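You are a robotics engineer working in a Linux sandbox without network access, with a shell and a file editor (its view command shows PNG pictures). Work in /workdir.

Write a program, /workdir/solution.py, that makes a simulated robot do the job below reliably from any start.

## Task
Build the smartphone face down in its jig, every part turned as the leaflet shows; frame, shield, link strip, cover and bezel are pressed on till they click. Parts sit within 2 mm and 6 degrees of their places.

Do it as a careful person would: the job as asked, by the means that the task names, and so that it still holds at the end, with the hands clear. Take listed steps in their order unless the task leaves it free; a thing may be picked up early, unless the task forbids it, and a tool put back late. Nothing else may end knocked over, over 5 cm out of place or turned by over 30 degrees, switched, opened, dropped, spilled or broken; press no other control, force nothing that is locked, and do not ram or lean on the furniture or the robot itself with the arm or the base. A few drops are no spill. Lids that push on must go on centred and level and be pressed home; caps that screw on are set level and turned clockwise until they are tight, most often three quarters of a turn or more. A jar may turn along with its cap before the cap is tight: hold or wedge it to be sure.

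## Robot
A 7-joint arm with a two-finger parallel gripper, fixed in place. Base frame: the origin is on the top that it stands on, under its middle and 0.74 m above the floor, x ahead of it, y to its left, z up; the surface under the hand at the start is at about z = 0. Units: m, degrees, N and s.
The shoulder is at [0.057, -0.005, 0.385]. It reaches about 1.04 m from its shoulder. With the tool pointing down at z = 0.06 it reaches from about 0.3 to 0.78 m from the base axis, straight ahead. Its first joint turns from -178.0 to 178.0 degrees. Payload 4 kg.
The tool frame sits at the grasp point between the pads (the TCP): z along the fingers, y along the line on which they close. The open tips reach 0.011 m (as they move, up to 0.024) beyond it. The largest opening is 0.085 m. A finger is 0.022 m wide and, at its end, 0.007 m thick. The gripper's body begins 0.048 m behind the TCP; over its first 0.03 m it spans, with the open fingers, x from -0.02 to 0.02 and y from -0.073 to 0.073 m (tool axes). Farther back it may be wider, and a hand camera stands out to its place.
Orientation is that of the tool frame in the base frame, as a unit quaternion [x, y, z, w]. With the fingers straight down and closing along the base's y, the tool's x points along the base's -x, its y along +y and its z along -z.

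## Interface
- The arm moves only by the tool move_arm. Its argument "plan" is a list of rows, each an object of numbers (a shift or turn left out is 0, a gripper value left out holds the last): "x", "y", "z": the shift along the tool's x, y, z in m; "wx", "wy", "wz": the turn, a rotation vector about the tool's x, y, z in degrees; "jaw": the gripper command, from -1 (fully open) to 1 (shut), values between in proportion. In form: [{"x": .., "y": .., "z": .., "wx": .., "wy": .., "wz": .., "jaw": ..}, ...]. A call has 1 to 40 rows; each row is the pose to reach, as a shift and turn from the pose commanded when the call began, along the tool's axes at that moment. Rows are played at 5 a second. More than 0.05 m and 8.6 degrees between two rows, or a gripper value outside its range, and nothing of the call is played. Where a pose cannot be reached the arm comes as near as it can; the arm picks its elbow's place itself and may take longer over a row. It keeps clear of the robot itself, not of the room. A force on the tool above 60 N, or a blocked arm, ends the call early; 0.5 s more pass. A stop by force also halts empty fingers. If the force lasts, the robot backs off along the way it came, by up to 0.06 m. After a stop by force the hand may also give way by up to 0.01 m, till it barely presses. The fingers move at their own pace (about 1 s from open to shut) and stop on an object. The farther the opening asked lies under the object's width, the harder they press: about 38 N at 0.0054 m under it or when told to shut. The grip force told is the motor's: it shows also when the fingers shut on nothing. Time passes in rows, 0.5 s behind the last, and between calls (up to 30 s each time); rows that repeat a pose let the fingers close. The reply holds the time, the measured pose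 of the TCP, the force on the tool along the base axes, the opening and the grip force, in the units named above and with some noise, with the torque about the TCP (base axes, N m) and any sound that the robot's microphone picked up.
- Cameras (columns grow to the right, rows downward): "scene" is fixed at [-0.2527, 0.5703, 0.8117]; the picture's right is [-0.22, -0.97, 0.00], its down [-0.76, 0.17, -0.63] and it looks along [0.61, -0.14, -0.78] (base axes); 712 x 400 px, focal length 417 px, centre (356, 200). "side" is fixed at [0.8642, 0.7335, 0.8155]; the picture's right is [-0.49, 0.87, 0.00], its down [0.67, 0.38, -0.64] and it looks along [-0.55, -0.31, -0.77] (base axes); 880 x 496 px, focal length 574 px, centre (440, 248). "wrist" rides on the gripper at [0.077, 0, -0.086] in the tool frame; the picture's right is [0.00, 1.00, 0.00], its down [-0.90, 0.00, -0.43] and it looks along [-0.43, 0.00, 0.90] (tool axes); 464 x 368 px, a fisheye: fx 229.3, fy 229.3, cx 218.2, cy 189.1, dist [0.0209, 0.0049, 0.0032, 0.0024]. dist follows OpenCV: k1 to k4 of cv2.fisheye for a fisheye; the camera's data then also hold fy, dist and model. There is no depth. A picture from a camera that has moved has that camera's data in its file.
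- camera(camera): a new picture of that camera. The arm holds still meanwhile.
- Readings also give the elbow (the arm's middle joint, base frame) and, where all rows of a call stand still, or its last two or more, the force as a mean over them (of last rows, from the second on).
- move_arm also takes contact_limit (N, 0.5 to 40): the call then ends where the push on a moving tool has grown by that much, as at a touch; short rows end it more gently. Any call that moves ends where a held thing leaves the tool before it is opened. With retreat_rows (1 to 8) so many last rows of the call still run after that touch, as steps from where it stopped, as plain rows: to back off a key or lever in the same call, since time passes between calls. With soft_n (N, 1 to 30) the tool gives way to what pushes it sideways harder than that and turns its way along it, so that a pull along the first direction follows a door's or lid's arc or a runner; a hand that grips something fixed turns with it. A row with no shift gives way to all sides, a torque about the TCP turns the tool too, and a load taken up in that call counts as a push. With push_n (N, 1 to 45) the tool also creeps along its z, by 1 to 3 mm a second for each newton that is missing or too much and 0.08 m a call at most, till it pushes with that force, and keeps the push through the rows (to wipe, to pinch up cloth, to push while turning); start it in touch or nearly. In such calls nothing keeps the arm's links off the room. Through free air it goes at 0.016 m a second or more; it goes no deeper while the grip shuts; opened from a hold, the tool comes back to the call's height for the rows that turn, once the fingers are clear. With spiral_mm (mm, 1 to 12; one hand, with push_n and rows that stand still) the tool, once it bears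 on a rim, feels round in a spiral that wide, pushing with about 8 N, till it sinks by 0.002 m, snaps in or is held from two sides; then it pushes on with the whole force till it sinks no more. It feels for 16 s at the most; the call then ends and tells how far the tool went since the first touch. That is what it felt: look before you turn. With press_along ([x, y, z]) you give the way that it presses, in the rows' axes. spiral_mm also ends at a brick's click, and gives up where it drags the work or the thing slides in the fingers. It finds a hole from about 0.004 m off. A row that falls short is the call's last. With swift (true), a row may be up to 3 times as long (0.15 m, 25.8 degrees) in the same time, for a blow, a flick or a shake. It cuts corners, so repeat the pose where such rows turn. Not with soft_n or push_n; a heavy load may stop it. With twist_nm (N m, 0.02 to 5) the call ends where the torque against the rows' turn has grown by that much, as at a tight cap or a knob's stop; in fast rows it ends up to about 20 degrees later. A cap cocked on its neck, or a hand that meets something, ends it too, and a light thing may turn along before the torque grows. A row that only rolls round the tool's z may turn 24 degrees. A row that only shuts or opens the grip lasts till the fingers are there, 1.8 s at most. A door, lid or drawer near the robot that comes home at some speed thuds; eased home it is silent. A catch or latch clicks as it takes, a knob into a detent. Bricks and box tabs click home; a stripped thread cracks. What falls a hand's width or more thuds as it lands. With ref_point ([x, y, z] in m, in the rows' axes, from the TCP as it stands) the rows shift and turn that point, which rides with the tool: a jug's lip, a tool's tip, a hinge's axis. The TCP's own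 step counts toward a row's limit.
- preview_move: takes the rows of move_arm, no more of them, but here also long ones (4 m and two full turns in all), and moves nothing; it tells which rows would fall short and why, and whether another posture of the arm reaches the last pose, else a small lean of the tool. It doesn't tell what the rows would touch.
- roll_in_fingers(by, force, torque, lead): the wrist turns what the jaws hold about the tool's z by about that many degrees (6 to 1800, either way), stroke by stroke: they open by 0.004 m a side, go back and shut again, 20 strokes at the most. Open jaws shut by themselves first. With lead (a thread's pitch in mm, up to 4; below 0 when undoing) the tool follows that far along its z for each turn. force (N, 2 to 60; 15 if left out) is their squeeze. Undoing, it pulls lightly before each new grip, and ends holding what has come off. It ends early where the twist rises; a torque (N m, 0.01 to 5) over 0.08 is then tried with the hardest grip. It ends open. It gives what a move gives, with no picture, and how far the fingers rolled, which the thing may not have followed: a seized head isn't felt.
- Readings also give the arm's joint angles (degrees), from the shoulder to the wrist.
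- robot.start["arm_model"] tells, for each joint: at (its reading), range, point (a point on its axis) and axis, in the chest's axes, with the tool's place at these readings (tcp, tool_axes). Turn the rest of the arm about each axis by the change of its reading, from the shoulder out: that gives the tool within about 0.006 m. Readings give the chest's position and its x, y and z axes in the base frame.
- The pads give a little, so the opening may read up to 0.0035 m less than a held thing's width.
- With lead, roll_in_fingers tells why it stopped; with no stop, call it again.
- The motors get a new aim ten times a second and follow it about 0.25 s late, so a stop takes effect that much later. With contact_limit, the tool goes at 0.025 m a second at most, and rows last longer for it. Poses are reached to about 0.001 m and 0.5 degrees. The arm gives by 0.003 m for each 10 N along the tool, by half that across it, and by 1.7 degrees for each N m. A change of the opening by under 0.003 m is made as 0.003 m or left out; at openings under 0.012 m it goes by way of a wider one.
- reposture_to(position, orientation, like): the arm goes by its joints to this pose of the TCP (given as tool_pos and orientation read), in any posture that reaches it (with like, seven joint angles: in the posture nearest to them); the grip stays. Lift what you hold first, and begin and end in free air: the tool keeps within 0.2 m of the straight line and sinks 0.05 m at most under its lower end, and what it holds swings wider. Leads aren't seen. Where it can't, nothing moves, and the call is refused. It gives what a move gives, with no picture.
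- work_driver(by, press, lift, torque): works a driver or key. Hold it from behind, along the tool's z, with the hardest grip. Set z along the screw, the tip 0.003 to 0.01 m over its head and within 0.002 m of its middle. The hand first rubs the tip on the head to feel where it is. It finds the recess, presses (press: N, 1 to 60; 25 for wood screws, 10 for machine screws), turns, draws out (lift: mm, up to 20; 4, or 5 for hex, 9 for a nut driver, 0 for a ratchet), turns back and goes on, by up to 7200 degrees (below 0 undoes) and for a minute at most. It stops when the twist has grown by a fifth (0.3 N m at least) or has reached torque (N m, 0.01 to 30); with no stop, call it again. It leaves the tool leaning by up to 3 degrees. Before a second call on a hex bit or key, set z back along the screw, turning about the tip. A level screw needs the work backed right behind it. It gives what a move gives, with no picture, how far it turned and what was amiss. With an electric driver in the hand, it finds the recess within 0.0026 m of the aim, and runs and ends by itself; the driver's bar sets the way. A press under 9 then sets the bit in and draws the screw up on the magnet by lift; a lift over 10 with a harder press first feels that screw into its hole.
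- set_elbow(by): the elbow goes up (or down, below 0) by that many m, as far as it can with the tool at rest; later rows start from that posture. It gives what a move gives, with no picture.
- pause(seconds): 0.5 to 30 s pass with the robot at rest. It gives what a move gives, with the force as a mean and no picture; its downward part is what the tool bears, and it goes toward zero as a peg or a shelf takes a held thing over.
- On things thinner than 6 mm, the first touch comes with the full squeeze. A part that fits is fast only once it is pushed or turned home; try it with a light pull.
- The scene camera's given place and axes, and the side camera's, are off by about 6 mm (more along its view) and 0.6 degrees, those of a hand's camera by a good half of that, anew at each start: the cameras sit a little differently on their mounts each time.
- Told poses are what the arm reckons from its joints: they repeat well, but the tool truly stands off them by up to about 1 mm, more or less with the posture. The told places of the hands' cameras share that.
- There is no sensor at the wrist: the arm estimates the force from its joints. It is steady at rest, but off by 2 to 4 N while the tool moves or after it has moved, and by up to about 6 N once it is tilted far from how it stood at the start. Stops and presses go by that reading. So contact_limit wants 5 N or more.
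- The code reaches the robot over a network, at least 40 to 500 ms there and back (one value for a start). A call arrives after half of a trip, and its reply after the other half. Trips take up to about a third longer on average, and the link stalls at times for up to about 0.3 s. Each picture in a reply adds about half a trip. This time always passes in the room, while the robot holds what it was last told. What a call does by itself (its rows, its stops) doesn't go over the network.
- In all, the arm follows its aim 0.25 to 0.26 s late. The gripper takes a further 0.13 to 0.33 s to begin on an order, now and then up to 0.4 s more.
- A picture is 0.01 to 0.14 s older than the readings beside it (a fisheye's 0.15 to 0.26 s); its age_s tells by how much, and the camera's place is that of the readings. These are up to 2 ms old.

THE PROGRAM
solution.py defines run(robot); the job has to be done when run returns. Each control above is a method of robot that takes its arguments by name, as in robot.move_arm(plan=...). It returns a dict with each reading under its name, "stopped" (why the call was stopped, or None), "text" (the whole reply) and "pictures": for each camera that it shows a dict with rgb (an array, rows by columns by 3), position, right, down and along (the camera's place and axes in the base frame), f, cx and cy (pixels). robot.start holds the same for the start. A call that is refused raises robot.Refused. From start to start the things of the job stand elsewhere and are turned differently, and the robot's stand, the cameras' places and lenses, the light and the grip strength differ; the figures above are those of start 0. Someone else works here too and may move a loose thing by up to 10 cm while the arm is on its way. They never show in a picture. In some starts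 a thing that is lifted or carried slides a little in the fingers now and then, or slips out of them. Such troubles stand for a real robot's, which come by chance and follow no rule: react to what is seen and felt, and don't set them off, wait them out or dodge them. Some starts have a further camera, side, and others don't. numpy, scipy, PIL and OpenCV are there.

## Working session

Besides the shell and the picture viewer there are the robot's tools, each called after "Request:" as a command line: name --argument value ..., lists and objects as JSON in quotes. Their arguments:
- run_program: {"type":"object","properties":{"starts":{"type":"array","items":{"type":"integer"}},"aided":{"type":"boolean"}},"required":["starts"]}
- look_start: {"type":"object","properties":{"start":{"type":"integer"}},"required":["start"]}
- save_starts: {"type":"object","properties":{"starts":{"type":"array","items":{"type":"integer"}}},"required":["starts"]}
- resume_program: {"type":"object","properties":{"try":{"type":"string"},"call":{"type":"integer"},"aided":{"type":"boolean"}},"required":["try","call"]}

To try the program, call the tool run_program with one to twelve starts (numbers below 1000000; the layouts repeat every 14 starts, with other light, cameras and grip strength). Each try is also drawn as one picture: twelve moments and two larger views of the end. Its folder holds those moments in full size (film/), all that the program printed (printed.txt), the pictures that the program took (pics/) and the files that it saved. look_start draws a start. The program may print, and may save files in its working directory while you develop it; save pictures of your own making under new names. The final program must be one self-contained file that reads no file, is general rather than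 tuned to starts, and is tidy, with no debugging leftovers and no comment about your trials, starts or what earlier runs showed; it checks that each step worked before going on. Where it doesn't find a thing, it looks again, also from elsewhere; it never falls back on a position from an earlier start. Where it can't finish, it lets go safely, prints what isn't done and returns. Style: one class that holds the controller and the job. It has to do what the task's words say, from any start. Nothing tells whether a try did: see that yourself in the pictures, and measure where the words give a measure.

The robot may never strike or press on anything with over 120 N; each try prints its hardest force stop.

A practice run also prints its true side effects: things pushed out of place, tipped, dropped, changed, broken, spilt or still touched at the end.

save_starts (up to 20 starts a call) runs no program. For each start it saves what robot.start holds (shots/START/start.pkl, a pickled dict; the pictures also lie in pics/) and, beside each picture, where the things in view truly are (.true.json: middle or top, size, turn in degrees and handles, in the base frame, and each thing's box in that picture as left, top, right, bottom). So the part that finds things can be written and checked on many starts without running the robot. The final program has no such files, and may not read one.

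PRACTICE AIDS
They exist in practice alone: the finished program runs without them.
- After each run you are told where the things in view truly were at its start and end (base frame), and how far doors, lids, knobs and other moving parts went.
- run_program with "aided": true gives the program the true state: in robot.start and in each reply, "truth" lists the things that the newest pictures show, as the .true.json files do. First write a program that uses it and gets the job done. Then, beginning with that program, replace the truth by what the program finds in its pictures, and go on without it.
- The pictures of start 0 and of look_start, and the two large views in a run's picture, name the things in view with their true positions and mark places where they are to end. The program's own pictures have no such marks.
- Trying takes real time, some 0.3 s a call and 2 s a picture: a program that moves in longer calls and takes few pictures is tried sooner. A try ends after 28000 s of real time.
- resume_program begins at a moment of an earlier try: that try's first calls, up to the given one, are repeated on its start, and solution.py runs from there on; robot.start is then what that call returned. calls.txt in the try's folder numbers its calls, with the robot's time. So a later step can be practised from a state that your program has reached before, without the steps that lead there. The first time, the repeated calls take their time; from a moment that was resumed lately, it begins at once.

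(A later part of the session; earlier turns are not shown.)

Request:
run_program --starts '[138,139,140,141,142,143,144,145,146,147,148,149]'

```text
start 138: the program ran to its end; ended at 1453 s after 869 calls; force stops 0; side effects: none; picture: runs/043_start138/film.png
truly, at the start (base frame, m): display panel middle [0.629, 0.308, 0.013], turned 178.0 degrees; black loudspeaker middle [0.251, 0.324, 0.014], turned 178.0 degrees; blue charging board middle [0.197, 0.326, 0.013], turned 178.0 degrees; vibration motor middle [0.203, 0.388, 0.014], turned 178.0 degrees; green main board middle [0.244, 0.262, 0.014], turned 178.0 degrees; white earpiece middle [0.351, 0.383, 0.014], turned 178.0 degrees; gold camera middle [0.301, 0.384, 0.014], turned 178.0 degrees; silver camera middle [0.253, 0.386, 0.015], turned 178.0 degrees; flat phone battery middle [0.579, 0.466, 0.002], turned -73.0 degrees; phone frame middle [0.727, 0.363, 0.013], turned 129.0 degrees; copper shield middle [0.171, 0.264, 0.012], turned 178.0 degrees; orange link strip middle [0.134, 0.356, 0.012], turned 178.0 degrees; teal phone cover middle [0.814, 0.299, 0.009], turned 177.0 degrees; camera bezel middle [0.322, 0.336, 0.013], turned 178.0 degrees; smartphone leaflet middle [0.426, 0.054, 0.133], turned 173.0 degrees; phone jig middle [0.49, 0.305, 0.013], turned 180.0 degrees
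truly, at the end (base frame, m): display panel middle [0.49, 0.305, 0.022], turned -180.0 degrees; black loudspeaker middle [0.509, 0.357, 0.028], turned -180.0 degrees; blue charging board middle [0.49, 0.357, 0.028], turned -180.0 degrees; vibration motor middle [0.471, 0.357, 0.028], turned -180.0 degrees; green main board middle [0.491, 0.276, 0.029], turned -180.0 degrees; white earpiece middle [0.507, 0.254, 0.028], turned 180.0 degrees; gold camera middle [0.488, 0.253, 0.029], turned -180.0 degrees; silver camera middle [0.472, 0.253, 0.029], turned -180.0 degrees; flat phone battery middle [0.491, 0.319, 0.028], turned -180.0 degrees; phone frame middle [0.49, 0.305, 0.025], turned -180.0 degrees; copper shield middle [0.506, 0.276, 0.032], turned 179.0 degrees; orange link strip middle [0.49, 0.319, 0.032], turned 179.0 degrees; teal phone cover middle [0.49, 0.305, 0.031], turned -180.0 degrees; camera bezel middle [0.48, 0.253, 0.037], turned 179.0 degrees; phone jig middle [0.49, 0.305, 0.013], turned -180.0 degrees; blue parts tray middle [0.722, 0.304, 0.006], turned 177.0 degrees
the phone is built

start 139: the program ran to its end; ended at 1312 s after 978 calls; force stops 0; side effects: none; picture: runs/043_start139/film.png
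truly, at the start (base frame, m): display panel middle [0.603, 0.403, 0.012], turned 17.0 degrees; black loudspeaker middle [0.193, 0.33, 0.014], turned -180.0 degrees; blue charging board middle [0.139, 0.33, 0.013], turned -180.0 degrees; vibration motor middle [0.143, 0.392, 0.014], turned -180.0 degrees; green main board middle [0.188, 0.268, 0.014], turned -180.0 degrees; white earpiece middle [0.291, 0.392, 0.014], turned -180.0 degrees; gold camera middle [0.241, 0.392, 0.014], turned -180.0 degrees; silver camera middle [0.193, 0.392, 0.015], turned -180.0 degrees; flat phone battery middle [-0.026, 0.356, 0.002], turned 132.0 degrees; phone frame middle [0.749, 0.286, 0.015], turned 155.0 degrees; copper shield middle [0.123, 0.282, 0.01], turned -52.0 degrees; orange link strip middle [0.075, 0.357, 0.012], turned -180.0 degrees; teal phone cover middle [0.799, 0.321, 0.009], turned -174.0 degrees; camera bezel middle [0.263, 0.344, 0.013], turned -180.0 degrees; smartphone leaflet middle [0.469, 0.026, 0.133], turned -174.0 degrees; phone jig middle [0.44, 0.305, 0.013], turned 180.0 degrees
truly, at the end (base frame, m): display panel middle [0.44, 0.305, 0.022], turned 180.0 degrees; black loudspeaker middle [0.459, 0.356, 0.028], turned -180.0 degrees; blue charging board middle [0.439, 0.356, 0.028], turned 180.0 degrees; vibration motor middle [0.42, 0.356, 0.028], turned 180.0 degrees; green main board middle [0.44, 0.275, 0.029], turned -180.0 degrees; white earpiece middle [0.455, 0.252, 0.028], turned 180.0 degrees; gold camera middle [0.437, 0.253, 0.029], turned 180.0 degrees; silver camera middle [0.421, 0.253, 0.029], turned 180.0 degrees; flat phone battery middle [0.44, 0.318, 0.028], turned 180.0 degrees; phone frame middle [0.44, 0.305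, 0.025], turned 180.0 degrees; copper shield middle [0.456, 0.275, 0.032], turned 1.0 degrees; orange link strip middle [0.439, 0.318, 0.031], turned 178.0 degrees; teal phone cover middle [0.44, 0.305, 0.031], turned 180.0 degrees; camera bezel middle [0.429, 0.253, 0.037], turned 179.0 degrees; phone jig middle [0.44, 0.305, 0.013], turned 180.0 degrees; smartphone leaflet middle [0.469, 0.026, 0.133], turned -174.0 degrees
looking for the charging board
the phone is built

start 140: the program ran to its end; ended at 1432 s after 1089 calls; force stops 0; side effects: none; picture: runs/043_start140/film.png
truly, at the start (base frame, m): display panel middle [0.196, 0.511, 0.007], turned -97.0 degrees; black loudspeaker middle [0.11, 0.375, 0.014], turned 180.0 degrees; blue charging board middle [0.056, 0.375, 0.013], turned 180.0 degrees; vibration motor middle [0.06, 0.437, 0.014], turned 180.0 degrees; green main board middle [0.105, 0.313, 0.014], turned 180.0 degrees; white earpiece middle [0.208, 0.437, 0.014], turned 180.0 degrees; gold camera middle [0.158, 0.437, 0.014], turned 180.0 degrees; silver camera middle [0.11, 0.437, 0.015], turned 180.0 degrees; flat phone battery middle [0.395, 0.505, 0.002], turned -87.0 degrees; phone frame middle [0.586, 0.417, 0.014], turned 108.0 degrees; copper shield middle [0.032, 0.313, 0.012], turned 180.0 degrees; orange link strip middle [-0.008, 0.403, 0.012], turned 180.0 degrees; teal phone cover middle [0.668, 0.354, 0.009], turned -176.0 degrees; camera bezel middle [0.18, 0.389, 0.013], turned 180.0 degrees; smartphone leaflet middle [0.384, 0.065, 0.133], turned -166.0 degrees; blue parts tray middle [0.576, 0.348, 0.006], turned -176.0 degrees
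truly, at the end (base frame, m): display panel middle [0.34, 0.355, 0.022], turned -180.0 degrees; black loudspeaker middle [0.359, 0.407, 0.028], turned 180.0 degrees; blue charging board middle [0.34, 0.407, 0.028], turned 180.0 degrees; vibration motor middle [0.32, 0.407, 0.028], turned -180.0 degrees; green main board middle [0.341, 0.326, 0.029], turned -180.0 degrees; white earpiece middle [0.356, 0.303, 0.028], turned -180.0 degrees; gold camera middle [0.337, 0.303, 0.029], turned 179.0 degrees; silver camera middle [0.321, 0.303, 0.029], turned -180.0 degrees; flat phone battery middle [0.341, 0.369, 0.028], turned -180.0 degrees; phone frame middle [0.34, 0.355, 0.025], turned -180.0 degrees; copper shield middle [0.356, 0.326, 0.032], turned 179.0 degrees; orange link strip middle [0.34, 0.369, 0.032], turned -179.0 degrees; teal phone cover middle [0.34, 0.355, 0.031], turned -180.0 degrees; camera bezel middle [0.33, 0.303, 0.037], turned -180.0 degrees; phone jig middle [0.34, 0.355, 0.013], turned -180.0 degrees; smartphone leaflet middle [0.384, 0.065, 0.133], turned -166.0 degrees
the fingers missed the battery; trying again
the fingers missed the main board; trying again
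looking for the bezel
the bezel is no longer where it was; trying again
looking for the bezel
solution.py:1694: UserWarning: Gimbal lock detected. Setting third angle to zero since it is not possible to uniquely determine all angles.
  views = self.locate(name)
the phone is built

start 141: the program ran to its end; ended at 1336 s after 1010 calls; force stops 1, the hardest at 60 N; side effects: none; picture: runs/043_start141/film.png
truly, at the start (base frame, m): display panel middle [0.569, 0.312, 0.013], turned 28.0 degrees; black loudspeaker middle [0.21, 0.325, 0.014], turned -180.0 degrees; blue charging board middle [0.156, 0.325, 0.013], turned -180.0 degrees; vibration motor middle [0.16, 0.387, 0.014], turned -180.0 degrees; green main board middle [0.205, 0.263, 0.014], turned -180.0 degrees; white earpiece middle [0.308, 0.387, 0.014], turned -180.0 degrees; gold camera middle [0.258, 0.387, 0.014], turned -180.0 degrees; silver camera middle [0.21, 0.387, 0.015], turned -180.0 degrees; flat phone battery middle [0.116, 0.445, 0.01], turned -111.0 degrees; phone frame middle [0.754, 0.4, 0.016], turned -25.0 degrees; copper shield middle [0.132, 0.263, 0.012], turned -180.0 degrees; orange link strip middle [0.092, 0.353, 0.012], turned -180.0 degrees; teal phone cover middle [0.779, 0.384, 0.009], turned -177.0 degrees; camera bezel middle [0.28, 0.339, 0.013], turned -180.0 degrees; phone jig middle [0.44, 0.305, 0.013], turned -180.0 degrees; smartphone leaflet middle [0.493, 0.029, 0.133], turned 177.0 degrees
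truly, at the end (base frame, m): display panel middle [0.44, 0.305, 0.022], turned 180.0 degrees; black loudspeaker middle [0.459, 0.356, 0.028], turned -180.0 degrees; blue charging board middle [0.439, 0.357, 0.028], turned 180.0 degrees; vibration motor middle [0.42, 0.357, 0.028], turned 180.0 degrees; green main board middle [0.44, 0.276, 0.029], turned 180.0 degrees; white earpiece middle [0.455, 0.253, 0.028], turned -180.0 degrees; gold camera middle [0.437, 0.253, 0.029], turned -180.0 degrees; silver camera middle [0.421, 0.253, 0.029], turned 180.0 degrees; flat phone battery middle [0.44, 0.319, 0.028], turned 180.0 degrees; phone frame middle [0.44, 0.305, 0.025], turned 180.0 degrees; copper shield middle [0.455, 0.276, 0.032], turned 179.0 degrees; orange link strip middle [0.439, 0.318, 0.032], turned 180.0 degrees; teal phone cover middle [0.44, 0.305, 0.031], turned 180.0 degrees; camera bezel middle [0.429, 0.253, 0.037], turned 180.0 degrees; phone jig middle [0.44, 0.305, 0.013], turned 180.0 degrees; smartphone leaflet middle [0.493, 0.029, 0.133], turned 177.0 degrees
looking for the cover
the fingers missed the battery; trying again
the battery slipped out of the fingers; trying again
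the phone is built

start 142: the program ran to its end; ended at 1745 s after 959 calls; force stops 1, the hardest at 60 N; side effects: none; picture: runs/043_start142/film.png
truly, at the start (base frame, m): display panel middle [0.704, -0.203, 0.013], turned 104.0 degrees; black loudspeaker middle [0.408, 0.052, 0.014], turned 140.0 degrees; blue charging board middle [0.366, 0.086, 0.013], turned 140.0 degrees; vibration motor middle [0.408, 0.131, 0.014], turned 140.0 degrees; green main board middle [0.364, 0.007, 0.014], turned 140.0 degrees; white earpiece middle [0.523, 0.037, 0.014], turned 140.0 degrees; gold camera middle [0.484, 0.069, 0.014], turned 140.0 degrees; silver camera middle [0.447, 0.1, 0.015], turned 140.0 degrees; flat phone battery middle [0.438, 0.217, 0.002], turned -156.0 degrees; phone frame middle [0.823, -0.282, 0.015], turned 149.0 degrees; copper shield middle [0.427, -0.025, 0.012], turned -165.0 degrees; orange link strip middle [0.334, 0.148, 0.012], turned 140.0 degrees; teal phone cover middle [0.856, -0.34, 0.009], turned 149.0 degrees; camera bezel middle [0.47, 0.018, 0.013], turned 140.0 degrees; phone jig middle [0.562, -0.131, 0.013], turned 135.0 degrees; smartphone leaflet middle [0.333, -0.254, 0.133], turned 133.0 degrees
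truly, at the end (base frame, m): display panel middle [0.562, -0.13, 0.022], turned 135.0 degrees; black loudspeaker middle [0.612, -0.108, 0.028], turned 135.0 degrees; blue charging board middle [0.598, -0.093, 0.028], turned 135.0 degrees; vibration motor middle [0.584, -0.08, 0.028], turned 135.0 degrees; green main board middle [0.541, -0.151, 0.029], turned 135.0 degrees; white earpiece middle [0.536, -0.178, 0.028], turned 135.0 degrees; gold camera middle [0.523, -0.165, 0.029], turned 135.0 degrees; silver camera middle [0.512, -0.154, 0.029], turned 135.0 degrees; flat phone battery middle [0.572, -0.121, 0.028], turned 135.0 degrees; phone frame middle [0.562, -0.131, 0.025], turned 135.0 degrees; copper shield middle [0.552, -0.162, 0.032], turned 134.0 degrees; orange link strip middle [0.571, -0.121, 0.031], turned 134.0 degrees; teal phone cover middle [0.562, -0.131, 0.031], turned 135.0 degrees; camera bezel middle [0.518, -0.16, 0.037], turned 135.0 degrees; phone jig middle [0.562, -0.131, 0.013], turned 135.0 degrees; smartphone leaflet middle [0.333, -0.254, 0.133], turned 133.0 degrees
the phone is built

start 143: the program ran to its end; ended at 1220 s after 899 calls; force stops 1, the hardest at 60 N; side effects: none; picture: runs/043_start143/film.png
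truly, at the start (base frame, m): display panel middle [0.68, -0.176, 0.013], turned -79.0 degrees; black loudspeaker middle [0.343, 0.046, 0.014], turned 135.0 degrees; blue charging board middle [0.305, 0.084, 0.013], turned 135.0 degrees; vibration motor middle [0.351, 0.125, 0.014], turned 135.0 degrees; green main board middle [0.296, 0.006, 0.014], turned 135.0 degrees; white earpiece middle [0.456, 0.021, 0.014], turned 135.0 degrees; gold camera middle [0.421, 0.056, 0.014], turned 135.0 degrees; silver camera middle [0.387, 0.09, 0.015], turned 135.0 degrees; flat phone battery middle [0.558, 0.059, 0.002], turned 177.0 degrees; phone frame middle [0.762, -0.3, 0.016], turned 130.0 degrees; copper shield middle [0.345, -0.033, 0.01], turned -148.0 degrees; orange link strip middle [0.279, 0.149, 0.012], turned 135.0 degrees; teal phone cover middle [0.775, -0.335, 0.009], turned 148.0 degrees; camera bezel middle [0.402, 0.007, 0.013], turned 135.0 degrees; phone jig middle [0.491, -0.131, 0.013], turned 135.0 degrees; blue parts tray middle [0.697, -0.287, 0.006], turned 148.0 degrees
truly, at the end (base frame, m): display panel middle [0.492, -0.131, 0.022], turned 135.0 degrees; black loudspeaker middle [0.541, -0.107, 0.028], turned 135.0 degrees; blue charging board middle [0.527, -0.093, 0.028], turned 135.0 degrees; vibration motor middle [0.514, -0.08, 0.028], turned 135.0 degrees; green main board middle [0.471, -0.151, 0.029], turned 135.0 degrees; white earpiece middle [0.466, -0.178, 0.028], turned 135.0 degrees; gold camera middle [0.453, -0.165, 0.029], turned 135.0 degrees; silver camera middle [0.442, -0.154, 0.029], turned 135.0 degrees; flat phone battery middle [0.501, -0.121, 0.028], turned 135.0 degrees; phone frame middle [0.492, -0.131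, 0.025], turned 135.0 degrees; copper shield middle [0.482, -0.162, 0.032], turned 133.0 degrees; orange link strip middle [0.5, -0.12, 0.032], turned 134.0 degrees; teal phone cover middle [0.492, -0.131, 0.031], turned 135.0 degrees; camera bezel middle [0.448, -0.16, 0.037], turned 135.0 degrees; phone jig middle [0.492, -0.131, 0.013], turned 135.0 degrees; blue parts tray middle [0.697, -0.287, 0.006], turned 148.0 degrees
the phone is built

start 144: the program ran to its end; ended at 1225 s after 902 calls; force stops 0; side effects: none; picture: runs/043_start144/film.png
truly, at the start (base frame, m): display panel middle [0.765, -0.184, 0.009], turned -54.0 degrees; black loudspeaker middle [0.414, 0.046, 0.014], turned 135.0 degrees; blue charging board middle [0.375, 0.084, 0.013], turned 135.0 degrees; vibration motor middle [0.422, 0.125, 0.014], turned 135.0 degrees; green main board middle [0.366, 0.006, 0.014], turned 135.0 degrees; white earpiece middle [0.527, 0.021, 0.014], turned 135.0 degrees; gold camera middle [0.491, 0.056, 0.014], turned 135.0 degrees; silver camera middle [0.457, 0.09, 0.015], turned 135.0 degrees; flat phone battery middle [0.579, 0.072, 0.008], turned -175.0 degrees; phone frame middle [0.726, -0.366, 0.013], turned 101.0 degrees; copper shield middle [0.315, 0.057, 0.012], turned 135.0 degrees; orange link strip middle [0.35, 0.149, 0.012], turned 135.0 degrees; teal phone cover middle [0.809, -0.419, 0.009], turned 134.0 degrees; camera bezel middle [0.473, 0.007, 0.013], turned 135.0 degrees; blue parts tray middle [0.407, 0.053, 0.007], turned 135.0 degrees; phone jig middle [0.562, -0.131, 0.013], turned 135.0 degrees
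truly, at the end (base frame, m): display panel middle [0.563, -0.131, 0.022], turned 135.0 degrees; black loudspeaker middle [0.612, -0.108, 0.028], turned 135.0 degrees; blue charging board middle [0.598, -0.094, 0.028], turned 135.0 degrees; vibration motor middle [0.585, -0.081, 0.028], turned 135.0 degrees; green main board middle [0.542, -0.152, 0.029], turned 135.0 degrees; white earpiece middle [0.537, -0.179, 0.028], turned 135.0 degrees; gold camera middle [0.524, -0.166, 0.029], turned 135.0 degrees; silver camera middle [0.512, -0.154, 0.029], turned 135.0 degrees; flat phone battery middle [0.572, -0.121, 0.028], turned 135.0 degrees; phone frame middle [0.563, -0.131, 0.025], turned 135.0 degrees; copper shield middle [0.553, -0.163, 0.032], turned 134.0 degrees; orange link strip middle [0.571, -0.121, 0.032], turned 135.0 degrees; teal phone cover middle [0.563, -0.131, 0.031], turned 135.0 degrees; camera bezel middle [0.518, -0.16, 0.037], turned 135.0 degrees; phone jig middle [0.562, -0.131, 0.013], turned 135.0 degrees; smartphone leaflet middle [0.332, -0.275, 0.133], turned 143.0 degrees
the phone is built

start 145: the program ran to its end; ended at 1604 s after 977 calls; force stops 0; side effects: none; picture: runs/043_start145/film.png
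truly, at the start (base frame, m): display panel middle [0.869, -0.302, 0.015], turned -179.0 degrees; black loudspeaker middle [0.412, 0.051, 0.014], turned 137.0 degrees; blue charging board middle [0.372, 0.088, 0.013], turned 137.0 degrees; vibration motor middle [0.417, 0.131, 0.014], turned 137.0 degrees; green main board middle [0.366, 0.009, 0.014], turned 137.0 degrees; white earpiece middle [0.526, 0.03, 0.014], turned 137.0 degrees; gold camera middle [0.489, 0.064, 0.014], turned 137.0 degrees; silver camera middle [0.454, 0.097, 0.015], turned 137.0 degrees; flat phone battery middle [0.395, 0.232, 0.01], turned -79.0 degrees; phone frame middle [0.728, -0.204, 0.013], turned -57.0 degrees; copper shield middle [0.312, 0.059, 0.012], turned 137.0 degrees; orange link strip middle [0.344, 0.152, 0.012], turned 137.0 degrees; teal phone cover middle [0.853, -0.3, 0.009], turned 156.0 degrees; camera bezel middle [0.473, 0.014, 0.013], turned 137.0 degrees; smartphone leaflet middle [0.356, -0.304, 0.133], turned 147.0 degrees; phone jig middle [0.562, -0.131, 0.013], turned 135.0 degrees
truly, at the end (base frame, m): display panel middle [0.562, -0.131, 0.022], turned 135.0 degrees; black loudspeaker middle [0.612, -0.108, 0.028], turned 135.0 degrees; vibration motor middle [0.584, -0.081, 0.028], turned 135.0 degrees; white earpiece middle [0.536, -0.179, 0.028], turned 135.0 degrees; gold camera middle [0.523, -0.165, 0.029], turned 135.0 degrees; silver camera middle [0.512, -0.154, 0.029], turned 135.0 degrees; flat phone battery middle [0.572, -0.121, 0.028], turned 135.0 degrees; phone frame middle [0.562, -0.131, 0.025], turned 135.0 degrees; orange link strip middle [0.571, -0.121, 0.032], turned 135.0 degrees; teal phone cover middle [0.562, -0.131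, 0.031], turned 135.0 degrees; camera bezel middle [0.518, -0.16, 0.037], turned 135.0 degrees; phone jig middle [0.562, -0.131, 0.013], turned 135.0 degrees; smartphone leaflet middle [0.356, -0.304, 0.133], turned 147.0 degrees; blue parts tray middle [0.768, -0.262, 0.006], turned 156.0 degrees; blue parts tray middle [0.404, 0.058, 0.007], turned 137.0 degrees
the display slipped out of the fingers; trying again
the phone is built

start 146: the program ran to its end; ended at 1241 s after 1119 calls; force stops 1, the hardest at 60 N; side effects: none; picture: runs/043_start146/film.png
truly, at the start (base frame, m): display panel middle [0.451, 0.46, 0.008], turned 61.0 degrees; black loudspeaker middle [0.151, 0.326, 0.014], turned 178.0 degrees; blue charging board middle [0.097, 0.327, 0.013], turned 178.0 degrees; vibration motor middle [0.103, 0.389, 0.014], turned 178.0 degrees; green main board middle [0.144, 0.264, 0.014], turned 178.0 degrees; white earpiece middle [0.251, 0.385, 0.014], turned 178.0 degrees; gold camera middle [0.201, 0.386, 0.014], turned 178.0 degrees; silver camera middle [0.153, 0.388, 0.015], turned 178.0 degrees; flat phone battery middle [0.347, 0.451, 0.002], turned 58.0 degrees; phone frame middle [0.599, 0.303, 0.013], turned 90.0 degrees; copper shield middle [0.203, 0.269, 0.009], turned 140.0 degrees; orange link strip middle [0.034, 0.357, 0.012], turned 178.0 degrees; teal phone cover middle [0.726, 0.336, 0.009], turned -178.0 degrees; camera bezel middle [0.221, 0.337, 0.013], turned 178.0 degrees; blue parts tray middle [0.141, 0.326, 0.007], turned 178.0 degrees; phone jig middle [0.39, 0.305, 0.013], turned 180.0 degrees
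truly, at the end (base frame, m): display panel middle [0.39, 0.305, 0.022], turned 180.0 degrees; black loudspeaker middle [0.409, 0.356, 0.028], turned -180.0 degrees; blue charging board middle [0.389, 0.356, 0.028], turned -180.0 degrees; vibration motor middle [0.37, 0.356, 0.028], turned -180.0 degrees; green main board middle [0.39, 0.275, 0.029], turned -179.0 degrees; white earpiece middle [0.406, 0.253, 0.028], turned -180.0 degrees; gold camera middle [0.387, 0.253, 0.029], turned -180.0 degrees; silver camera middle [0.372, 0.252, 0.029], turned -180.0 degrees; flat phone battery middle [0.39, 0.318, 0.028], turned -180.0 degrees; phone frame middle [0.39, 0.305, 0.025], turned -180.0 degrees; copper shield middle [0.406, 0.276, 0.032], turned -180.0 degrees; orange link strip middle [0.389, 0.318, 0.031], turned 180.0 degrees; teal phone cover middle [0.39, 0.305, 0.031], turned -180.0 degrees; camera bezel middle [0.38, 0.253, 0.037], turned 180.0 degrees; phone jig middle [0.39, 0.305, 0.013], turned -180.0 degrees; blue parts tray middle [0.634, 0.332, 0.006], turned -178.0 degrees
the arm finds no way there; trying again
the phone is built

start 147: the program ran to its end; ended at 1616 s after 1183 calls; force stops 1, the hardest at 60 N; side effects: none; picture: runs/043_start147/film.png
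truly, at the start (base frame, m): display panel middle [0.582, 0.227, 0.013], turned 97.0 degrees; black loudspeaker middle [0.16, 0.325, 0.014], turned 180.0 degrees; blue charging board middle [0.106, 0.325, 0.013], turned 180.0 degrees; vibration motor middle [0.11, 0.387, 0.014], turned 180.0 degrees; green main board middle [0.155, 0.263, 0.014], turned 180.0 degrees; white earpiece middle [0.258, 0.387, 0.014], turned 180.0 degrees; gold camera middle [0.208, 0.387, 0.014], turned 180.0 degrees; silver camera middle [0.16, 0.387, 0.015], turned 180.0 degrees; flat phone battery middle [-0.017, 0.316, 0.01], turned 154.0 degrees; phone frame middle [0.669, 0.373, 0.014], turned -56.0 degrees; copper shield middle [0.082, 0.263, 0.012], turned 180.0 degrees; orange link strip middle [0.042, 0.353, 0.012], turned 180.0 degrees; teal phone cover middle [0.762, 0.343, 0.009], turned -172.0 degrees; camera bezel middle [0.23, 0.339, 0.013], turned 180.0 degrees; phone jig middle [0.39, 0.305, 0.013], turned 180.0 degrees; smartphone leaflet middle [0.423, 0.016, 0.133], turned 174.0 degrees
truly, at the end (base frame, m): display panel middle [0.39, 0.305, 0.022], turned -180.0 degrees; black loudspeaker middle [0.409, 0.357, 0.028], turned 180.0 degrees; blue charging board middle [0.389, 0.357, 0.028], turned -180.0 degrees; vibration motor middle [0.37, 0.357, 0.028], turned 180.0 degrees; green main board middle [0.391, 0.276, 0.029], turned 180.0 degrees; white earpiece middle [0.406, 0.253, 0.028], turned -180.0 degrees; gold camera middle [0.387, 0.253, 0.029], turned 180.0 degrees; silver camera middle [0.372, 0.253, 0.029], turned -179.0 degrees; flat phone battery middle [0.391, 0.32, 0.028], turned 180.0 degrees; phone frame middle [0.39, 0.305, 0.025],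 turned 180.0 degrees; copper shield middle [0.406, 0.276, 0.032], turned 178.0 degrees; orange link strip middle [0.39, 0.319, 0.032], turned 180.0 degrees; teal phone cover middle [0.39, 0.305, 0.031], turned -180.0 degrees; camera bezel middle [0.38, 0.253, 0.037], turned 180.0 degrees; phone jig middle [0.39, 0.305, 0.013], turned -180.0 degrees; smartphone leaflet middle [0.423, 0.016, 0.133], turned 174.0 degrees
looking for the battery
the phone is built

start 148: the program ran to its end; ended at 1773 s after 1281 calls; force stops 1, the hardest at 60 N; side effects: none; picture: runs/043_start148/film.png
truly, at the start (base frame, m): display panel middle [0.681, 0.004, 0.011], turned -42.0 degrees; black loudspeaker middle [0.343, 0.188, 0.014], turned 135.0 degrees; blue charging board middle [0.305, 0.226, 0.013], turned 135.0 degrees; vibration motor middle [0.351, 0.267, 0.014], turned 135.0 degrees; green main board middle [0.296, 0.147, 0.014], turned 135.0 degrees; white earpiece middle [0.456, 0.162, 0.014], turned 135.0 degrees; gold camera middle [0.421, 0.197, 0.014], turned 135.0 degrees; silver camera middle [0.387, 0.231, 0.015], turned 135.0 degrees; flat phone battery middle [0.512, -0.136, 0.009], turned 44.0 degrees; phone frame middle [0.764, -0.132, 0.015], turned -40.0 degrees; copper shield middle [0.345, 0.113, 0.009], turned 38.0 degrees; orange link strip middle [0.279, 0.291, 0.012], turned 135.0 degrees; teal phone cover middle [0.762, -0.197, 0.009], turned 140.0 degrees; camera bezel middle [0.402, 0.148, 0.013], turned 135.0 degrees; phone jig middle [0.491, 0.011, 0.013], turned 135.0 degrees; blue parts tray middle [0.336, 0.195, 0.007], turned 135.0 degrees
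truly, at the end (base frame, m): display panel middle [0.492, 0.011, 0.022], turned 135.0 degrees; black loudspeaker middle [0.542, 0.034, 0.028], turned 135.0 degrees; blue charging board middle [0.528, 0.048, 0.028], turned 135.0 degrees; vibration motor middle [0.515, 0.061, 0.028], turned 135.0 degrees; green main board middle [0.472, -0.01, 0.029], turned 135.0 degrees; white earpiece middle [0.466, -0.037, 0.028], turned 135.0 degrees; gold camera middle [0.453, -0.024, 0.029], turned 135.0 degrees; silver camera middle [0.442, -0.013, 0.029], turned 136.0 degrees; flat phone battery middle [0.502, 0.021, 0.028], turned 135.0 degrees; phone frame middle [0.492, 0.011, 0.025], turned 135.0 degrees; copper shield middle [0.483, -0.021, 0.032], turned -47.0 degrees; orange link strip middle [0.501, 0.021, 0.032], turned -44.0 degrees; teal phone cover middle [0.492, 0.011, 0.031], turned 135.0 degrees; camera bezel middle [0.448, -0.018, 0.037], turned 134.0 degrees; phone jig middle [0.491, 0.011, 0.013], turned 135.0 degrees; blue parts tray middle [0.336, 0.195, 0.007], turned 135.0 degrees
the fingers missed the battery; trying again
the fingers missed the battery; trying again
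looking for the link strip
the phone is built

start 149: the program ran to its end; ended at 1462 s after 1069 calls; force stops 0; side effects: none; picture: runs/043_start149/film.png
truly, at the start (base frame, m): display panel middle [0.756, -0.29, 0.013], turned 27.0 degrees; black loudspeaker middle [0.272, 0.117, 0.014], turned 135.0 degrees; blue charging board middle [0.234, 0.155, 0.013], turned 135.0 degrees; vibration motor middle [0.281, 0.196, 0.014], turned 135.0 degrees; green main board middle [0.225, 0.076, 0.014], turned 135.0 degrees; white earpiece middle [0.385, 0.091, 0.014], turned 135.0 degrees; gold camera middle [0.35, 0.127, 0.014], turned 135.0 degrees; silver camera middle [0.316, 0.161, 0.015], turned 135.0 degrees; flat phone battery middle [0.445, 0.138, 0.002], turned 139.0 degrees; phone frame middle [0.553, -0.247, 0.013], turned -122.0 degrees; copper shield middle [0.286, 0.046, 0.01], turned 119.0 degrees; orange link strip middle [0.209, 0.22, 0.012], turned 135.0 degrees; teal phone cover middle [0.696, -0.282, 0.009], turned 140.0 degrees; camera bezel middle [0.332, 0.077, 0.013], turned 135.0 degrees; smartphone leaflet middle [0.272, -0.27, 0.133], turned 127.0 degrees
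truly, at the end (base frame, m): display panel middle [0.421, -0.06, 0.022], turned 135.0 degrees; black loudspeaker middle [0.471, -0.037, 0.028], turned 135.0 degrees; blue charging board middle [0.457, -0.023, 0.028], turned 135.0 degrees; green main board middle [0.401, -0.08, 0.029], turned 135.0 degrees; white earpiece middle [0.396, -0.108, 0.028], turned 135.0 degrees; gold camera middle [0.382, -0.094, 0.029], turned 135.0 degrees; silver camera middle [0.371, -0.083, 0.029], turned 135.0 degrees; flat phone battery middle [0.431, -0.05, 0.028], turned 135.0 degrees; phone frame middle [0.421, -0.06, 0.025], turned 135.0 degrees; copper shield middle [0.412, -0.091, 0.032], turned 136.0 degrees; orange link strip middle [0.43, -0.05, 0.031], turned 135.0 degrees; teal phone cover middle [0.421, -0.06, 0.031], turned 135.0 degrees; camera bezel middle [0.377, -0.089, 0.037], turned 135.0 degrees; phone jig middle [0.421, -0.06, 0.013], turned 135.0 degrees; smartphone leaflet middle [0.272, -0.27, 0.133], turned 127.0 degrees; blue parts tray middle [0.626, -0.222, 0.006], turned 140.0 degrees
looking for the shield
the phone is built
```

```bash
cd /workdir; for s in 138 139 140 141 142 143 144 145 146 147 148 149; do echo "== $s"; grep -E "TROUBLE|MEND|SLIP|stopped in row|PUSH|SLIDE" runs/043_start$s/log.txt | grep -v "changed by as much" | cut -c1-110 | head -14; done
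```

```text
== 138
[390 t658.2] MEND gold camera 0
[391 t661.5] SLIDE gold camera [-4.3 -2.  -0. ] 0 [489.46, 253.48, 56.73] [-0.3, 0.0, 0.0]
[724 t1185.7] MEND main board 0
[725 t1189.2] SLIDE main board [ 0.4  3.  -0. ] 0 [489.67, 274.16, 57.36] [-90.5, 0.0, 0.0]
[753 t1234.2] PUSH cover [813.49, 299.17, 3.66] [177.1, -0.0, 0.0] -> [795.19, 300.12, 3.66] [175.2, -0.0, 0.0
[867 t1449.0] TROUBLE None
== 139
[399 t518.8] MEND gold camera 0
[400 t521.2] SLIDE gold camera [-2.  -1.9 -0. ] -2 [436.03, 253.48, 55.72] [-88.3, 0.0, 0.0]
[845 t1094.0] PUSH cover [797.16, 323.14, 3.78] [-174.5, -0.0, -0.0] -> [808.72, 323.29, 3.78] [176.0, -0.0, -
[861 t1133.6] PUSH cover [807.85, 321.64, 3.76] [177.1, 0.0, -0.0] -> [779.5, 323.18, 3.76] [174.1, 0.0, -0.0]
[974 t1309.6] TROUBLE None
== 140
[309 t409.1] MEND loudspeaker 0
[310 t411.7] SLIDE loudspeaker [-3.6  0.4 -0. ] 0 [360.39, 406.73, 55.84] [0.3, 0.0, 0.0]
[416 t540.4] MEND gold camera 0
[417 t542.8] SLIDE gold camera [-1.8 -1.8 -0. ] -3 [337.05, 303.82, 56.18] [-87.3, 0.0, 0.0]
[496 t640.4] TROUBLE the fingers missed the battery
[752 t953.1] TROUBLE the fingers missed the main board
[792 t1008.0] MEND main board 0
[793 t1011.0] SLIDE main board [ 0.7 -1.1 -0. ] 0 [339.67, 326.51, 57.63] [90.4, 0.0, 0.0]
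[952 t1244.5] TROUBLE the bezel is no longer where it was
[1074 t1429.0] TROUBLE None
== 141
[106 t167.8] SLIDE cover [ -2.1 -55.8   0. ] 0 [778.28, 378.57, 46.09] [-131.5, 30.0, 0.0]
[138 t217.6] SLIDE cover [ -4.9 -55.6   0. ] 0 [779.27, 335.15, 46.05] [-131.5, 20.0, 0.0]
[165 t259.1] SLIDE cover [ -7.8 -55.2   0. ] 0 [774.49, 289.3, 46.05] [-116.5, 20.0, 0.0]
[398 t550.3] MEND loudspeaker 0
[399 t552.8] SLIDE loudspeaker [ 2.  -0.1 -0. ] -1 [458.32, 355.77, 54.69] [-179.0, 0.0, 0.0]
[590 t791.5] TROUBLE the fingers missed the battery
[608 t822.0]   SLIP move_arm stopped in row 4: the held thing left the tool; the commanded pose is now the mea
[608 t822.0] TROUBLE the battery slipped out of the fingers
[856 t1135.1]   ! move_arm stopped in row 5: the force on the tool passed its limit at 60 N (the readings are 
[1007 t1333.5] TROUBLE None
== 142
[97 t207.2] SLIDE frame [-9.4 55.   0. ] 0 [821.82, -282.6, 42.45] [178.8, 30.0, 0.0]
[112 t244.3] SLIDE frame [-53.4  16.3   0. ] 0 [827.0, -233.77, 41.36] [164.7, 20.0, 0.0]
[708 t1246.2]   ! move_arm stopped in row 3: the force on the tool passed its limit at 60 N (the readings are 
[761 t1332.1] PUSH cover [854.96, -329.39, 3.86] [148.9, -0.0, 0.0] -> [864.34, -336.16, 3.86] [139.4, -0.0, 0
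[778 t1376.7] PUSH cover [863.25, -337.88, 3.86] [139.9, -0.0, 0.0] -> [841.59, -319.53, 3.86] [136.9, -0.0, 0
[795 t1416.5] PUSH cover [839.94, -319.95, 3.85] [137.3, -0.0, 0.0] -> [851.42, -333.68, 3.85] [122.5, -0.0, 0
[811 t1455.9] PUSH cover [849.79, -335.67, 3.85] [123.2, -0.0, 0.0] -> [844.79, -328.0, 3.85] [122.2, -0.0, 0.
[956 t1740.8] TROUBLE None
== 143
[703 t941.0]   ! move_arm stopped in row 4: the force on the tool passed its limit at 60 N (the readings are f
[759 t1008.7] PUSH cover [776.16, -335.01, 3.96] [148.1, 0.0, -0.0] -> [752.11, -319.93, 3.96] [145.1, 0.0, -0
[775 t1048.2] PUSH cover [752.07, -318.02, 3.96] [143.4, -0.0, -0.0] -> [764.94, -330.46, 3.96] [128.6, -0.0, 
[894 t1217.1] TROUBLE None
== 144
[331 t441.4] MEND silver camera 0
[332 t443.8] SLIDE silver camera [ 2.5 -2.4  0. ] 0 [511.45, -152.98, 55.78] [135.0, 0.0, 0.0]
[349 t465.2] MEND silver camera 1
[350 t467.6] SLIDE silver camera [ 2.2 -4.3 -0. ] 0 [511.7, -153.1, 57.33] [135.2, 0.0, 0.0]
[740 t934.0] PUSH cover [809.21, -417.35, 4.06] [134.1, -0.0, -0.0] -> [796.48, -404.18, 4.06] [132.2, -0.0, -
[757 t980.7] PUSH cover [795.88, -404.21, 4.06] [132.0, -0.0, 0.0] -> [806.03, -418.95, 4.05] [117.1, -0.0, 0.
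[775 t1030.6] SLIDE cover [-24.3  13.7   0. ] 0 [802.83, -419.34, 38.59] [148.6, 30.0, 0.0]
[789 t1054.0] PUSH cover [787.14, -409.8, 4.07] [119.1, 0.0, 0.0] -> [793.75, -426.43, 4.07] [104.2, 0.0, 0.0]
[900 t1222.5] TROUBLE None
== 145
[60 t128.0] SLIDE display [-52.3  19.5   0. ] 0 [864.13, -299.52, 40.98] [150.7, 40.0, 0.0]
[87 t185.0]   SLIP reposture_to the held thing left the tool; the commanded pose is now the measured one [599.
[87 t185.0] TROUBLE the display slipped out of the fingers
[756 t1194.4] SLIDE cover [8.7 7.  0. ] 0 [815.92, -287.96, 38.4] [-174.1, 30.0, 0.0]
[771 t1225.2] SLIDE cover [8.6 7.1 0. ] 0 [821.81, -283.46, 38.4] [-174.2, 30.0, 0.0]
[785 t1250.5] PUSH cover [828.31, -279.1, 3.86] [155.7, 0.0, 0.0] -> [843.54, -288.5, 3.86] [140.9, 0.0, 0.0] 
[801 t1288.5] PUSH cover [842.16, -289.36, 3.86] [142.1, -0.0, 0.0] -> [834.93, -283.73, 3.86] [141.2, -0.0, 0
[818 t1321.4] PUSH cover [833.68, -283.45, 3.87] [141.3, -0.0, 0.0] -> [846.09, -296.35, 3.87] [126.5, -0.0, 0
[835 t1369.5] SLIDE cover [-8.6 -7.1  0. ] 0 [843.95, -296.81, 38.39] [172.4, 30.0, 0.0]
[975 t1600.5] TROUBLE None
== 146
[452 t515.3] MEND gold camera 0
[453 t517.7] SLIDE gold camera [-2.8 -0.9 -0. ] -1 [386.85, 252.79, 56.08] [-89.3, 0.0, 0.0]
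[472 t545.0] MEND gold camera 1
[473 t547.4] SLIDE gold camera [-3.6 -3.  -0. ] 0 [386.99, 252.26, 56.31] [-90.1, 0.0, 0.0]
[492 t569.0] MEND gold camera 2
[522 t608.6] MEND gold camera 3
[523 t611.0] SLIDE gold camera [-2.8 -7.  -0. ] 1 [386.72, 252.21, 55.94] [-90.5, 0.0, 0.0]
[716 t844.9] TROUBLE the arm finds no way there
[866 t1033.6]   ! move_arm stopped in row 4: the force on the tool passed its limit at 60 N (the readings are 
[1026 t1238.3] TROUBLE None
== 147
[842 t1295.9]   ! move_arm stopped in row 3: the force on the tool passed its limit at 60 N (the readings are 
[905 t1398.1] PUSH cover [763.56, 339.65, 3.95] [-172.1, 0.0, -0.0] -> [735.42, 335.85, 3.95] [-175.1, 0.0, -0
[1024 t1611.2] TROUBLE None
== 148
[443 t594.7] TROUBLE the fingers missed the battery
[463 t627.4] TROUBLE the fingers missed the battery
[509 t700.1] MEND battery 0
[510 t702.8] SLIDE battery [-0.5 -0.8 -0. ] 0 [499.93, 19.36, 55.21] [-105.6, 0.0, 0.0]
[524 t723.6] MEND battery 1
[525 t726.4] SLIDE battery [-1.1 -1.2 -0. ] 0 [500.0, 19.09, 55.16] [-105.5, 0.0, 0.0]
[727 t983.4] MEND link strip 0
[1028 t1425.9] MEND link strip 1
[1065 t1471.4] MEND link strip 2
[1118 t1545.3]   ! move_arm stopped in row 5: the force on the tool passed its limit at 60 N (the readings are
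[1279 t1769.8] TROUBLE None
== 149
[759 t1072.6] MEND main board 0
[1060 t1459.1] TROUBLE None
```

```bash
cd /workdir && grep -v refused runs/043_start148/log.txt | awk -F'[][ ]' '$2>=680 && $2<=1130' | cut -c1-165 | grep -v hollow | head -100
```

```text
[684 t934.0] RATING link strip 0.76 [278.57, 290.32, 11.08] [135.1, 0.0, -0.0] 
[686 t934.0] carry link strip 0.2 hardness 0 shove None
[686 t934.0] PLAN link strip [278.57, 290.32, 11.06] [135.1, 0.0, -0.0] hold [0.0, 0.0, 21.6] [90.0, 0.0, 0.0] cost 0.1795 width 0.0100 bite 0.0019
[691 t940.4] last look [-0.17, -0.08, -0.0] [0.1, 0.0, -0.0] 0.9813621928022858
[693 t944.1] at grip [0.0, -0.06, 0.26] [-0.1, -0.1, 0.0]
[694 t945.5] closed [0.07, 0.15, 0.26] [-0.1, -0.1, 0.0] 0.0099 18.4 [-0.2   0.07  0.83]
[699 t952.5]    grip [0.47, -1.02, -0.04] [-0.0, -0.0, -0.1] 0.7 1
[702 t955.5]    grip [0.35, 0.09, -0.01] [-0.1, 0.0, 1.0] 0.84 1
[703 t957.0] above rim 2.7 drop 0.0 [0.11, -0.01, 4.44] [-0.0, 0.0, 0.1]
[705 t960.4] down [0.01, -0.41, 1.14] [-0.0, -0.0, 0.2] [1.51 2.28 1.22]
[721 t976.8] RATING main board 0.21 [491.03, 29.49, 30.81] [-130.8, -0.0, 0.0] 
[721 t976.8] BOARD [-2.4 -1.4  0.6] [ 3.   1.  -3.4]
[727 t983.4] RATING link strip 0.63 [525.2, 38.78, 31.76] [131.9, 2.4, 5.3] 
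[727 t983.4] MISFIT link strip [-0.15, 0.52, -5.07] [0.6, 2.8, 5.9] rise -1.0
[727 t983.4] MEND link strip 0
[727 t983.4] PLAN link strip [525.19, 38.78, 31.16] [132.0, 2.8, 5.9] hold [-0.0, -26.62, 23.17] [90.0, 10.0, 0.0] cost 2.0652 width 0.0100 bite 0.0019
[731 t989.1] last look [-0.23, 0.05, -0.0] [-0.1, -0.0, -0.0] 0.9414887404926637
[734 t994.0] at grip [0.35, -0.7, -0.42] [0.0, -0.1, -0.4]
[735 t995.5] closed [0.35, -0.7, -0.42] [0.0, -0.1, -0.4] 0.0119 24.0 [-0.06  0.16 -0.02]
[740 t1000.8]    grip [-0.37, 0.82, 0.05] [1.5, -0.0, 0.1] 0.8 1
[743 t1003.7]    grip [0.38, -0.25, 0.05] [-0.1, -0.0, -0.1] 0.83 1
[744 t1005.1] above rim 2.7 drop 0.0 [-0.06, 0.15, 4.36] [0.1, 0.1, 0.1]
[746 t1008.7] down [-0.14, 0.22, 0.76] [0.1, 0.1, 0.1] [-0.18  0.18  0.26]
[756 t1020.5] RATING main board 0.7 [488.3, 5.01, 30.64] [138.1, -0.0, 0.0] 
[756 t1020.5] BOARD [-1.8  6.6  0.8] [3.1 0.8 3.4]
[764 t1028.8] RATING main board 0.74 [488.35, 5.14, 30.99] [138.3, -0.0, 0.0] 
[770 t1034.9] RATING link strip 0.19 [526.65, 39.01, 30.23] [128.8, 0.0, 0.0] 
[785 t1052.4] RATING link strip 0.21 [526.53, 39.14, 30.54] [128.9, 0.0, 0.0] 
[797 t1065.3] RATING link strip 0.14 [526.46, 39.13, 30.08] [129.0, 2.9, 0.1] 
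[820 t1097.8] RATING link strip 0.17 [526.54, 39.07, 30.3] [129.0, 2.1, 0.1] 
[826 t1105.6] RATING link strip 0.14 [526.72, 39.07, 30.08] [128.9, 2.3, 0.1] 
[870 t1168.3] RATING link strip 0.2 [526.64, 39.11, 30.39] [128.9, 1.2, 0.1] 
[876 t1175.2] RATING link strip 0.2 [526.7, 39.02, 30.5] [128.8, 0.0, 0.0] 
[914 t1229.8] RATING link strip 0.17 [524.08, 42.97, 32.62] [115.8, -20.4, 4.0] 
[926 t1244.5] RATING link strip 0.11 [526.59, 38.97, 30.01] [128.8, -1.3, 0.2] 
[926 t1244.5] carry link strip 5.5 hardness 0 shove None
[926 t1244.5] PLAN link strip [526.53, 39.14, 30.54] [128.9, 0.0, 0.0] hold [-0.0, -21.57, 24.33] [90.0, 20.0, 0.0] cost 5.5447 width 0.0100 bite 0.0016
[930 t1264.3] last look [0.16, 0.25, 0.0] [-0.1, -0.0, 0.0] 0.9469803753409859
[933 t1268.9] at grip [0.43, -0.68, -0.51] [0.2, 0.1, -0.2]
[934 t1270.1] closed [0.33, -0.75, -0.45] [0.2, 0.1, -0.2] 0.0099 18.8 [-0.45  0.7   0.3 ]
[939 t1279.3]    grip [0.21, -1.27, -0.02] [2.5, -0.0, 0.1] 0.81 1
[942 t1284.3] set down link strip [658.04, -110.45, 11.75] [-130.2, -0.0, -0.1] 38.2
[952 t1300.9] RATING main board 0.74 [488.28, 5.15, 30.68] [138.3, -0.0, 0.0] 
[952 t1300.9] carry main board 0.9 hardness 0 shove None
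[952 t1300.9] PLAN main board [488.44, 5.31, 31.29] [138.4, 0.0, 0.0] hold [0.0, 2.62, 20.37] [90.0, 0.0, 0.0] cost 0.8810 width 0.0523 bite 0.0013
[956 t1305.6] last look [-0.09, -0.28, 0.0] [0.3, -0.0, 0.0] 0.8603880466590874
[959 t1310.4] at grip [0.33, -0.24, -0.34] [-0.0, 0.1, 0.1]
[960 t1311.9] closed [0.41, -0.3, -0.44] [-0.0, 0.1, 0.1] 0.0525 14.6 [1.19 0.05 1.35]
[965 t1316.4]    grip [0.35, 0.11, -0.04] [0.1, 0.1, 0.5] 0.78 1
[968 t1319.3]    grip [-0.27, 0.16, -0.16] [-0.0, 0.1, 0.2] 0.8 1
[969 t1320.8] above rim 0.0 drop 0.0 [0.26, 0.06, 2.02] [-0.0, 0.2, -0.0]
[974 t1328.3] down [-0.15, -0.14, 1.11] [0.1, 0.2, 0.1] [0.72 0.17 5.08]
[984 t1339.2] RATING main board 0.66 [490.91, 10.15, 30.98] [134.6, -0.1, 7.4] 
[984 t1339.2] MISFIT main board [-0.03, 1.58, 0.02] [0.0, 1.3, 12.6] rise 3.46
[990 t1351.5] RATING link strip 0.53 [657.83, -110.35, 11.21] [49.4, -0.0, 0.0] 
[990 t1351.5] carry link strip 6.5 hardness 0.1 shove None
[990 t1351.5] PLAN link strip [657.86, -110.37, 11.06] [49.4, -0.0, 0.0] hold [0.0, 15.99, 25.2] [90.0, 20.0, 0.0] cost 6.4832 width 0.0100 bite 0.0007
[995 t1378.4] last look [0.25, 0.12, -0.0] [0.1, 0.0, -0.0] 0.9876725110795453
[997 t1382.2] at grip [-0.14, 0.02, -0.23] [-0.1, -0.1, -0.1]
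[998 t1383.4] closed [0.03, 0.03, -0.28] [-0.1, -0.1, -0.1] 0.0099 19.4 [0.51 0.9  0.49]
[1003 t1395.3]    grip [0.88, 0.61, -0.02] [0.3, 0.0, -2.2] 0.77 1
[1006 t1398.3]    grip [-0.34, -0.08, -0.02] [0.2, 0.0, 0.9] 0.79 1
[1007 t1399.8] above rim 4.0 drop 2.7 [-0.12, 0.84, 5.76] [-0.1, -0.0, -0.0]
[1012 t1407.7] down [0.55, 0.3, 2.36] [0.4, 0.1, -0.3] [0.82 0.59 1.35]
[1022 t1419.1] RATING main board 0.64 [490.59, 9.16, 30.23] [136.3, 0.0, 0.0] 
[1022 t1419.1] BOARD [-0.8  1.9  0.5] [3.1 0.9 1.5]
[1028 t1425.9] RATING link strip 0.53 [519.36, 40.81, 36.2] [129.3, 0.0, -0.0] 
[1028 t1425.9] MISFIT link strip [0.3, 0.37, 1.09] [-6.8, 1.7, -0.5] rise 1.58
[1028 t1425.9] MEND link strip 1
[1028 t1425.9] PLAN link strip [519.25, 40.78, 36.52] [129.3, 1.7, -0.5] hold [0.0, 0.0, 21.6] [90.0, 0.0, 0.0] cost 0.1901 width 0.0100 bite 0.0019
[1032 t1432.2] last look [-0.04, -0.3, 0.0] [0.0, -0.0, 0.0] 0.9427632746499011
[1034 t1435.5] at grip [-0.19, -0.04, 0.31] [0.2, -0.1, 0.2]
[1035 t1436.7] closed [-0.11, 0.03, 0.31] [0.2, -0.1, 0.2] 0.0099 18.9 [0.86 1.03 0.41]
[1040 t1441.6]    grip [0.83, -0.43, 0.03] [-0.1, -0.0, -0.4] 0.76 1
[1043 t1444.4]    grip [-0.12, 0.26, 0.06] [-0.1, -0.0, 0.8] 0.84 1
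[1044 t1445.9] above rim 2.7 drop 0.5 [-0.02, 0.36, 4.1] [-0.0, -0.2, -0.0]
[1049 t1454.0] down [0.01, 0.17, 0.9] [-0.0, -0.0, 0.0] [0.46 1.5  0.72]
[1059 t1465.2] RATING main board 0.71 [489.07, 7.27, 30.44] [137.6, -0.0, 0.0] 
[1059 t1465.2] BOARD [-1.1  4.5  0.7] [3.1 0.8 2.7]
[1065 t1471.4] RATING link strip 0.64 [519.15, 39.91, 36.05] [136.4, 0.0, 0.0] 
[1065 t1471.4] MISFIT link strip [-1.03, -1.59, 1.07] [-1.3, 0.4, -0.5] rise 1.46
[1065 t1471.4] MEND link strip 2
[1065 t1471.4] PLAN link strip [519.16, 40.08, 36.76] [136.4, 0.4, -0.5] hold [0.0, 0.0, 21.6] [90.0, 0.0, 0.0] cost 0.1164 width 0.0100 bite 0.0019
[1069 t1477.0] last look [0.02, -0.41, 0.0] [-0.1, 0.0, 0.0] 0.9719351638025201
[1071 t1480.3] at grip [0.41, -0.23, -0.14] [-0.1, -0.1, -0.0]
[1072 t1481.7] closed [0.41, -0.23, -0.14] [-0.1, -0.1, -0.0] 0.0099 18.1 [0.78 0.71 0.12]
[1077 t1485.9]    grip [0.74, 2.79, 0.09] [0.0, 0.0, 1.1] 0.83 1
[1080 t1488.9]    grip [0.27, -0.04, 0.06] [-0.0, -0.0, -0.2] 0.85 1
[1081 t1490.4] above rim 2.7 drop 0.0 [0.35, -0.31, 4.79] [-0.1, 0.1, -0.0]
[1086 t1498.3] down [-0.44, 0.33, 0.89] [0.3, -0.2, -0.2] [0.88 0.62 0.09]
[1096 t1508.7] RATING main board 0.79 [489.6, 7.27, 30.79] [137.4, 0.0, -0.0] 
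[1096 t1508.7] BOARD [-1.4  4.2  0.7] [3.1 0.8 2.6]
[1102 t1515.3] RATING link strip 0.66 [517.49, 39.11, 35.99] [138.1, 0.0, -0.0] 
[1102 t1515.3] MISFIT link strip [-0.06, 0.47, 0.99] [0.7, 0.9, -0.6] rise 1.49
[1118 t1545.3]   ! move_arm stopped in row 5: the force on the tool passed its limit at 60 N (the readings are from after the stop); the commanded pose is now the me
[1118 t1545.3] pressed strip 24 [-1.1  1.   3.4] [-1.09  0.44 39.66] 1
[1121 t1548.9] ===== main board cpu 132
[1129 t1562.9] RATING main board 0.67 [487.34, 4.73, 30.32] [137.4, 0.0, -0.0] 
[1129 t1562.9] carry main board 3.4 hardness 0 shove None
[1129 t1562.9] PLAN main board [487.13, 4.47, 31.22] [137.6, 0.0, -0.0] hold [0.0, 0.0, 20.48] [-90.0, 0.0, 0.0] cost 3.3717 width 0.0523 bite 0.0012
```

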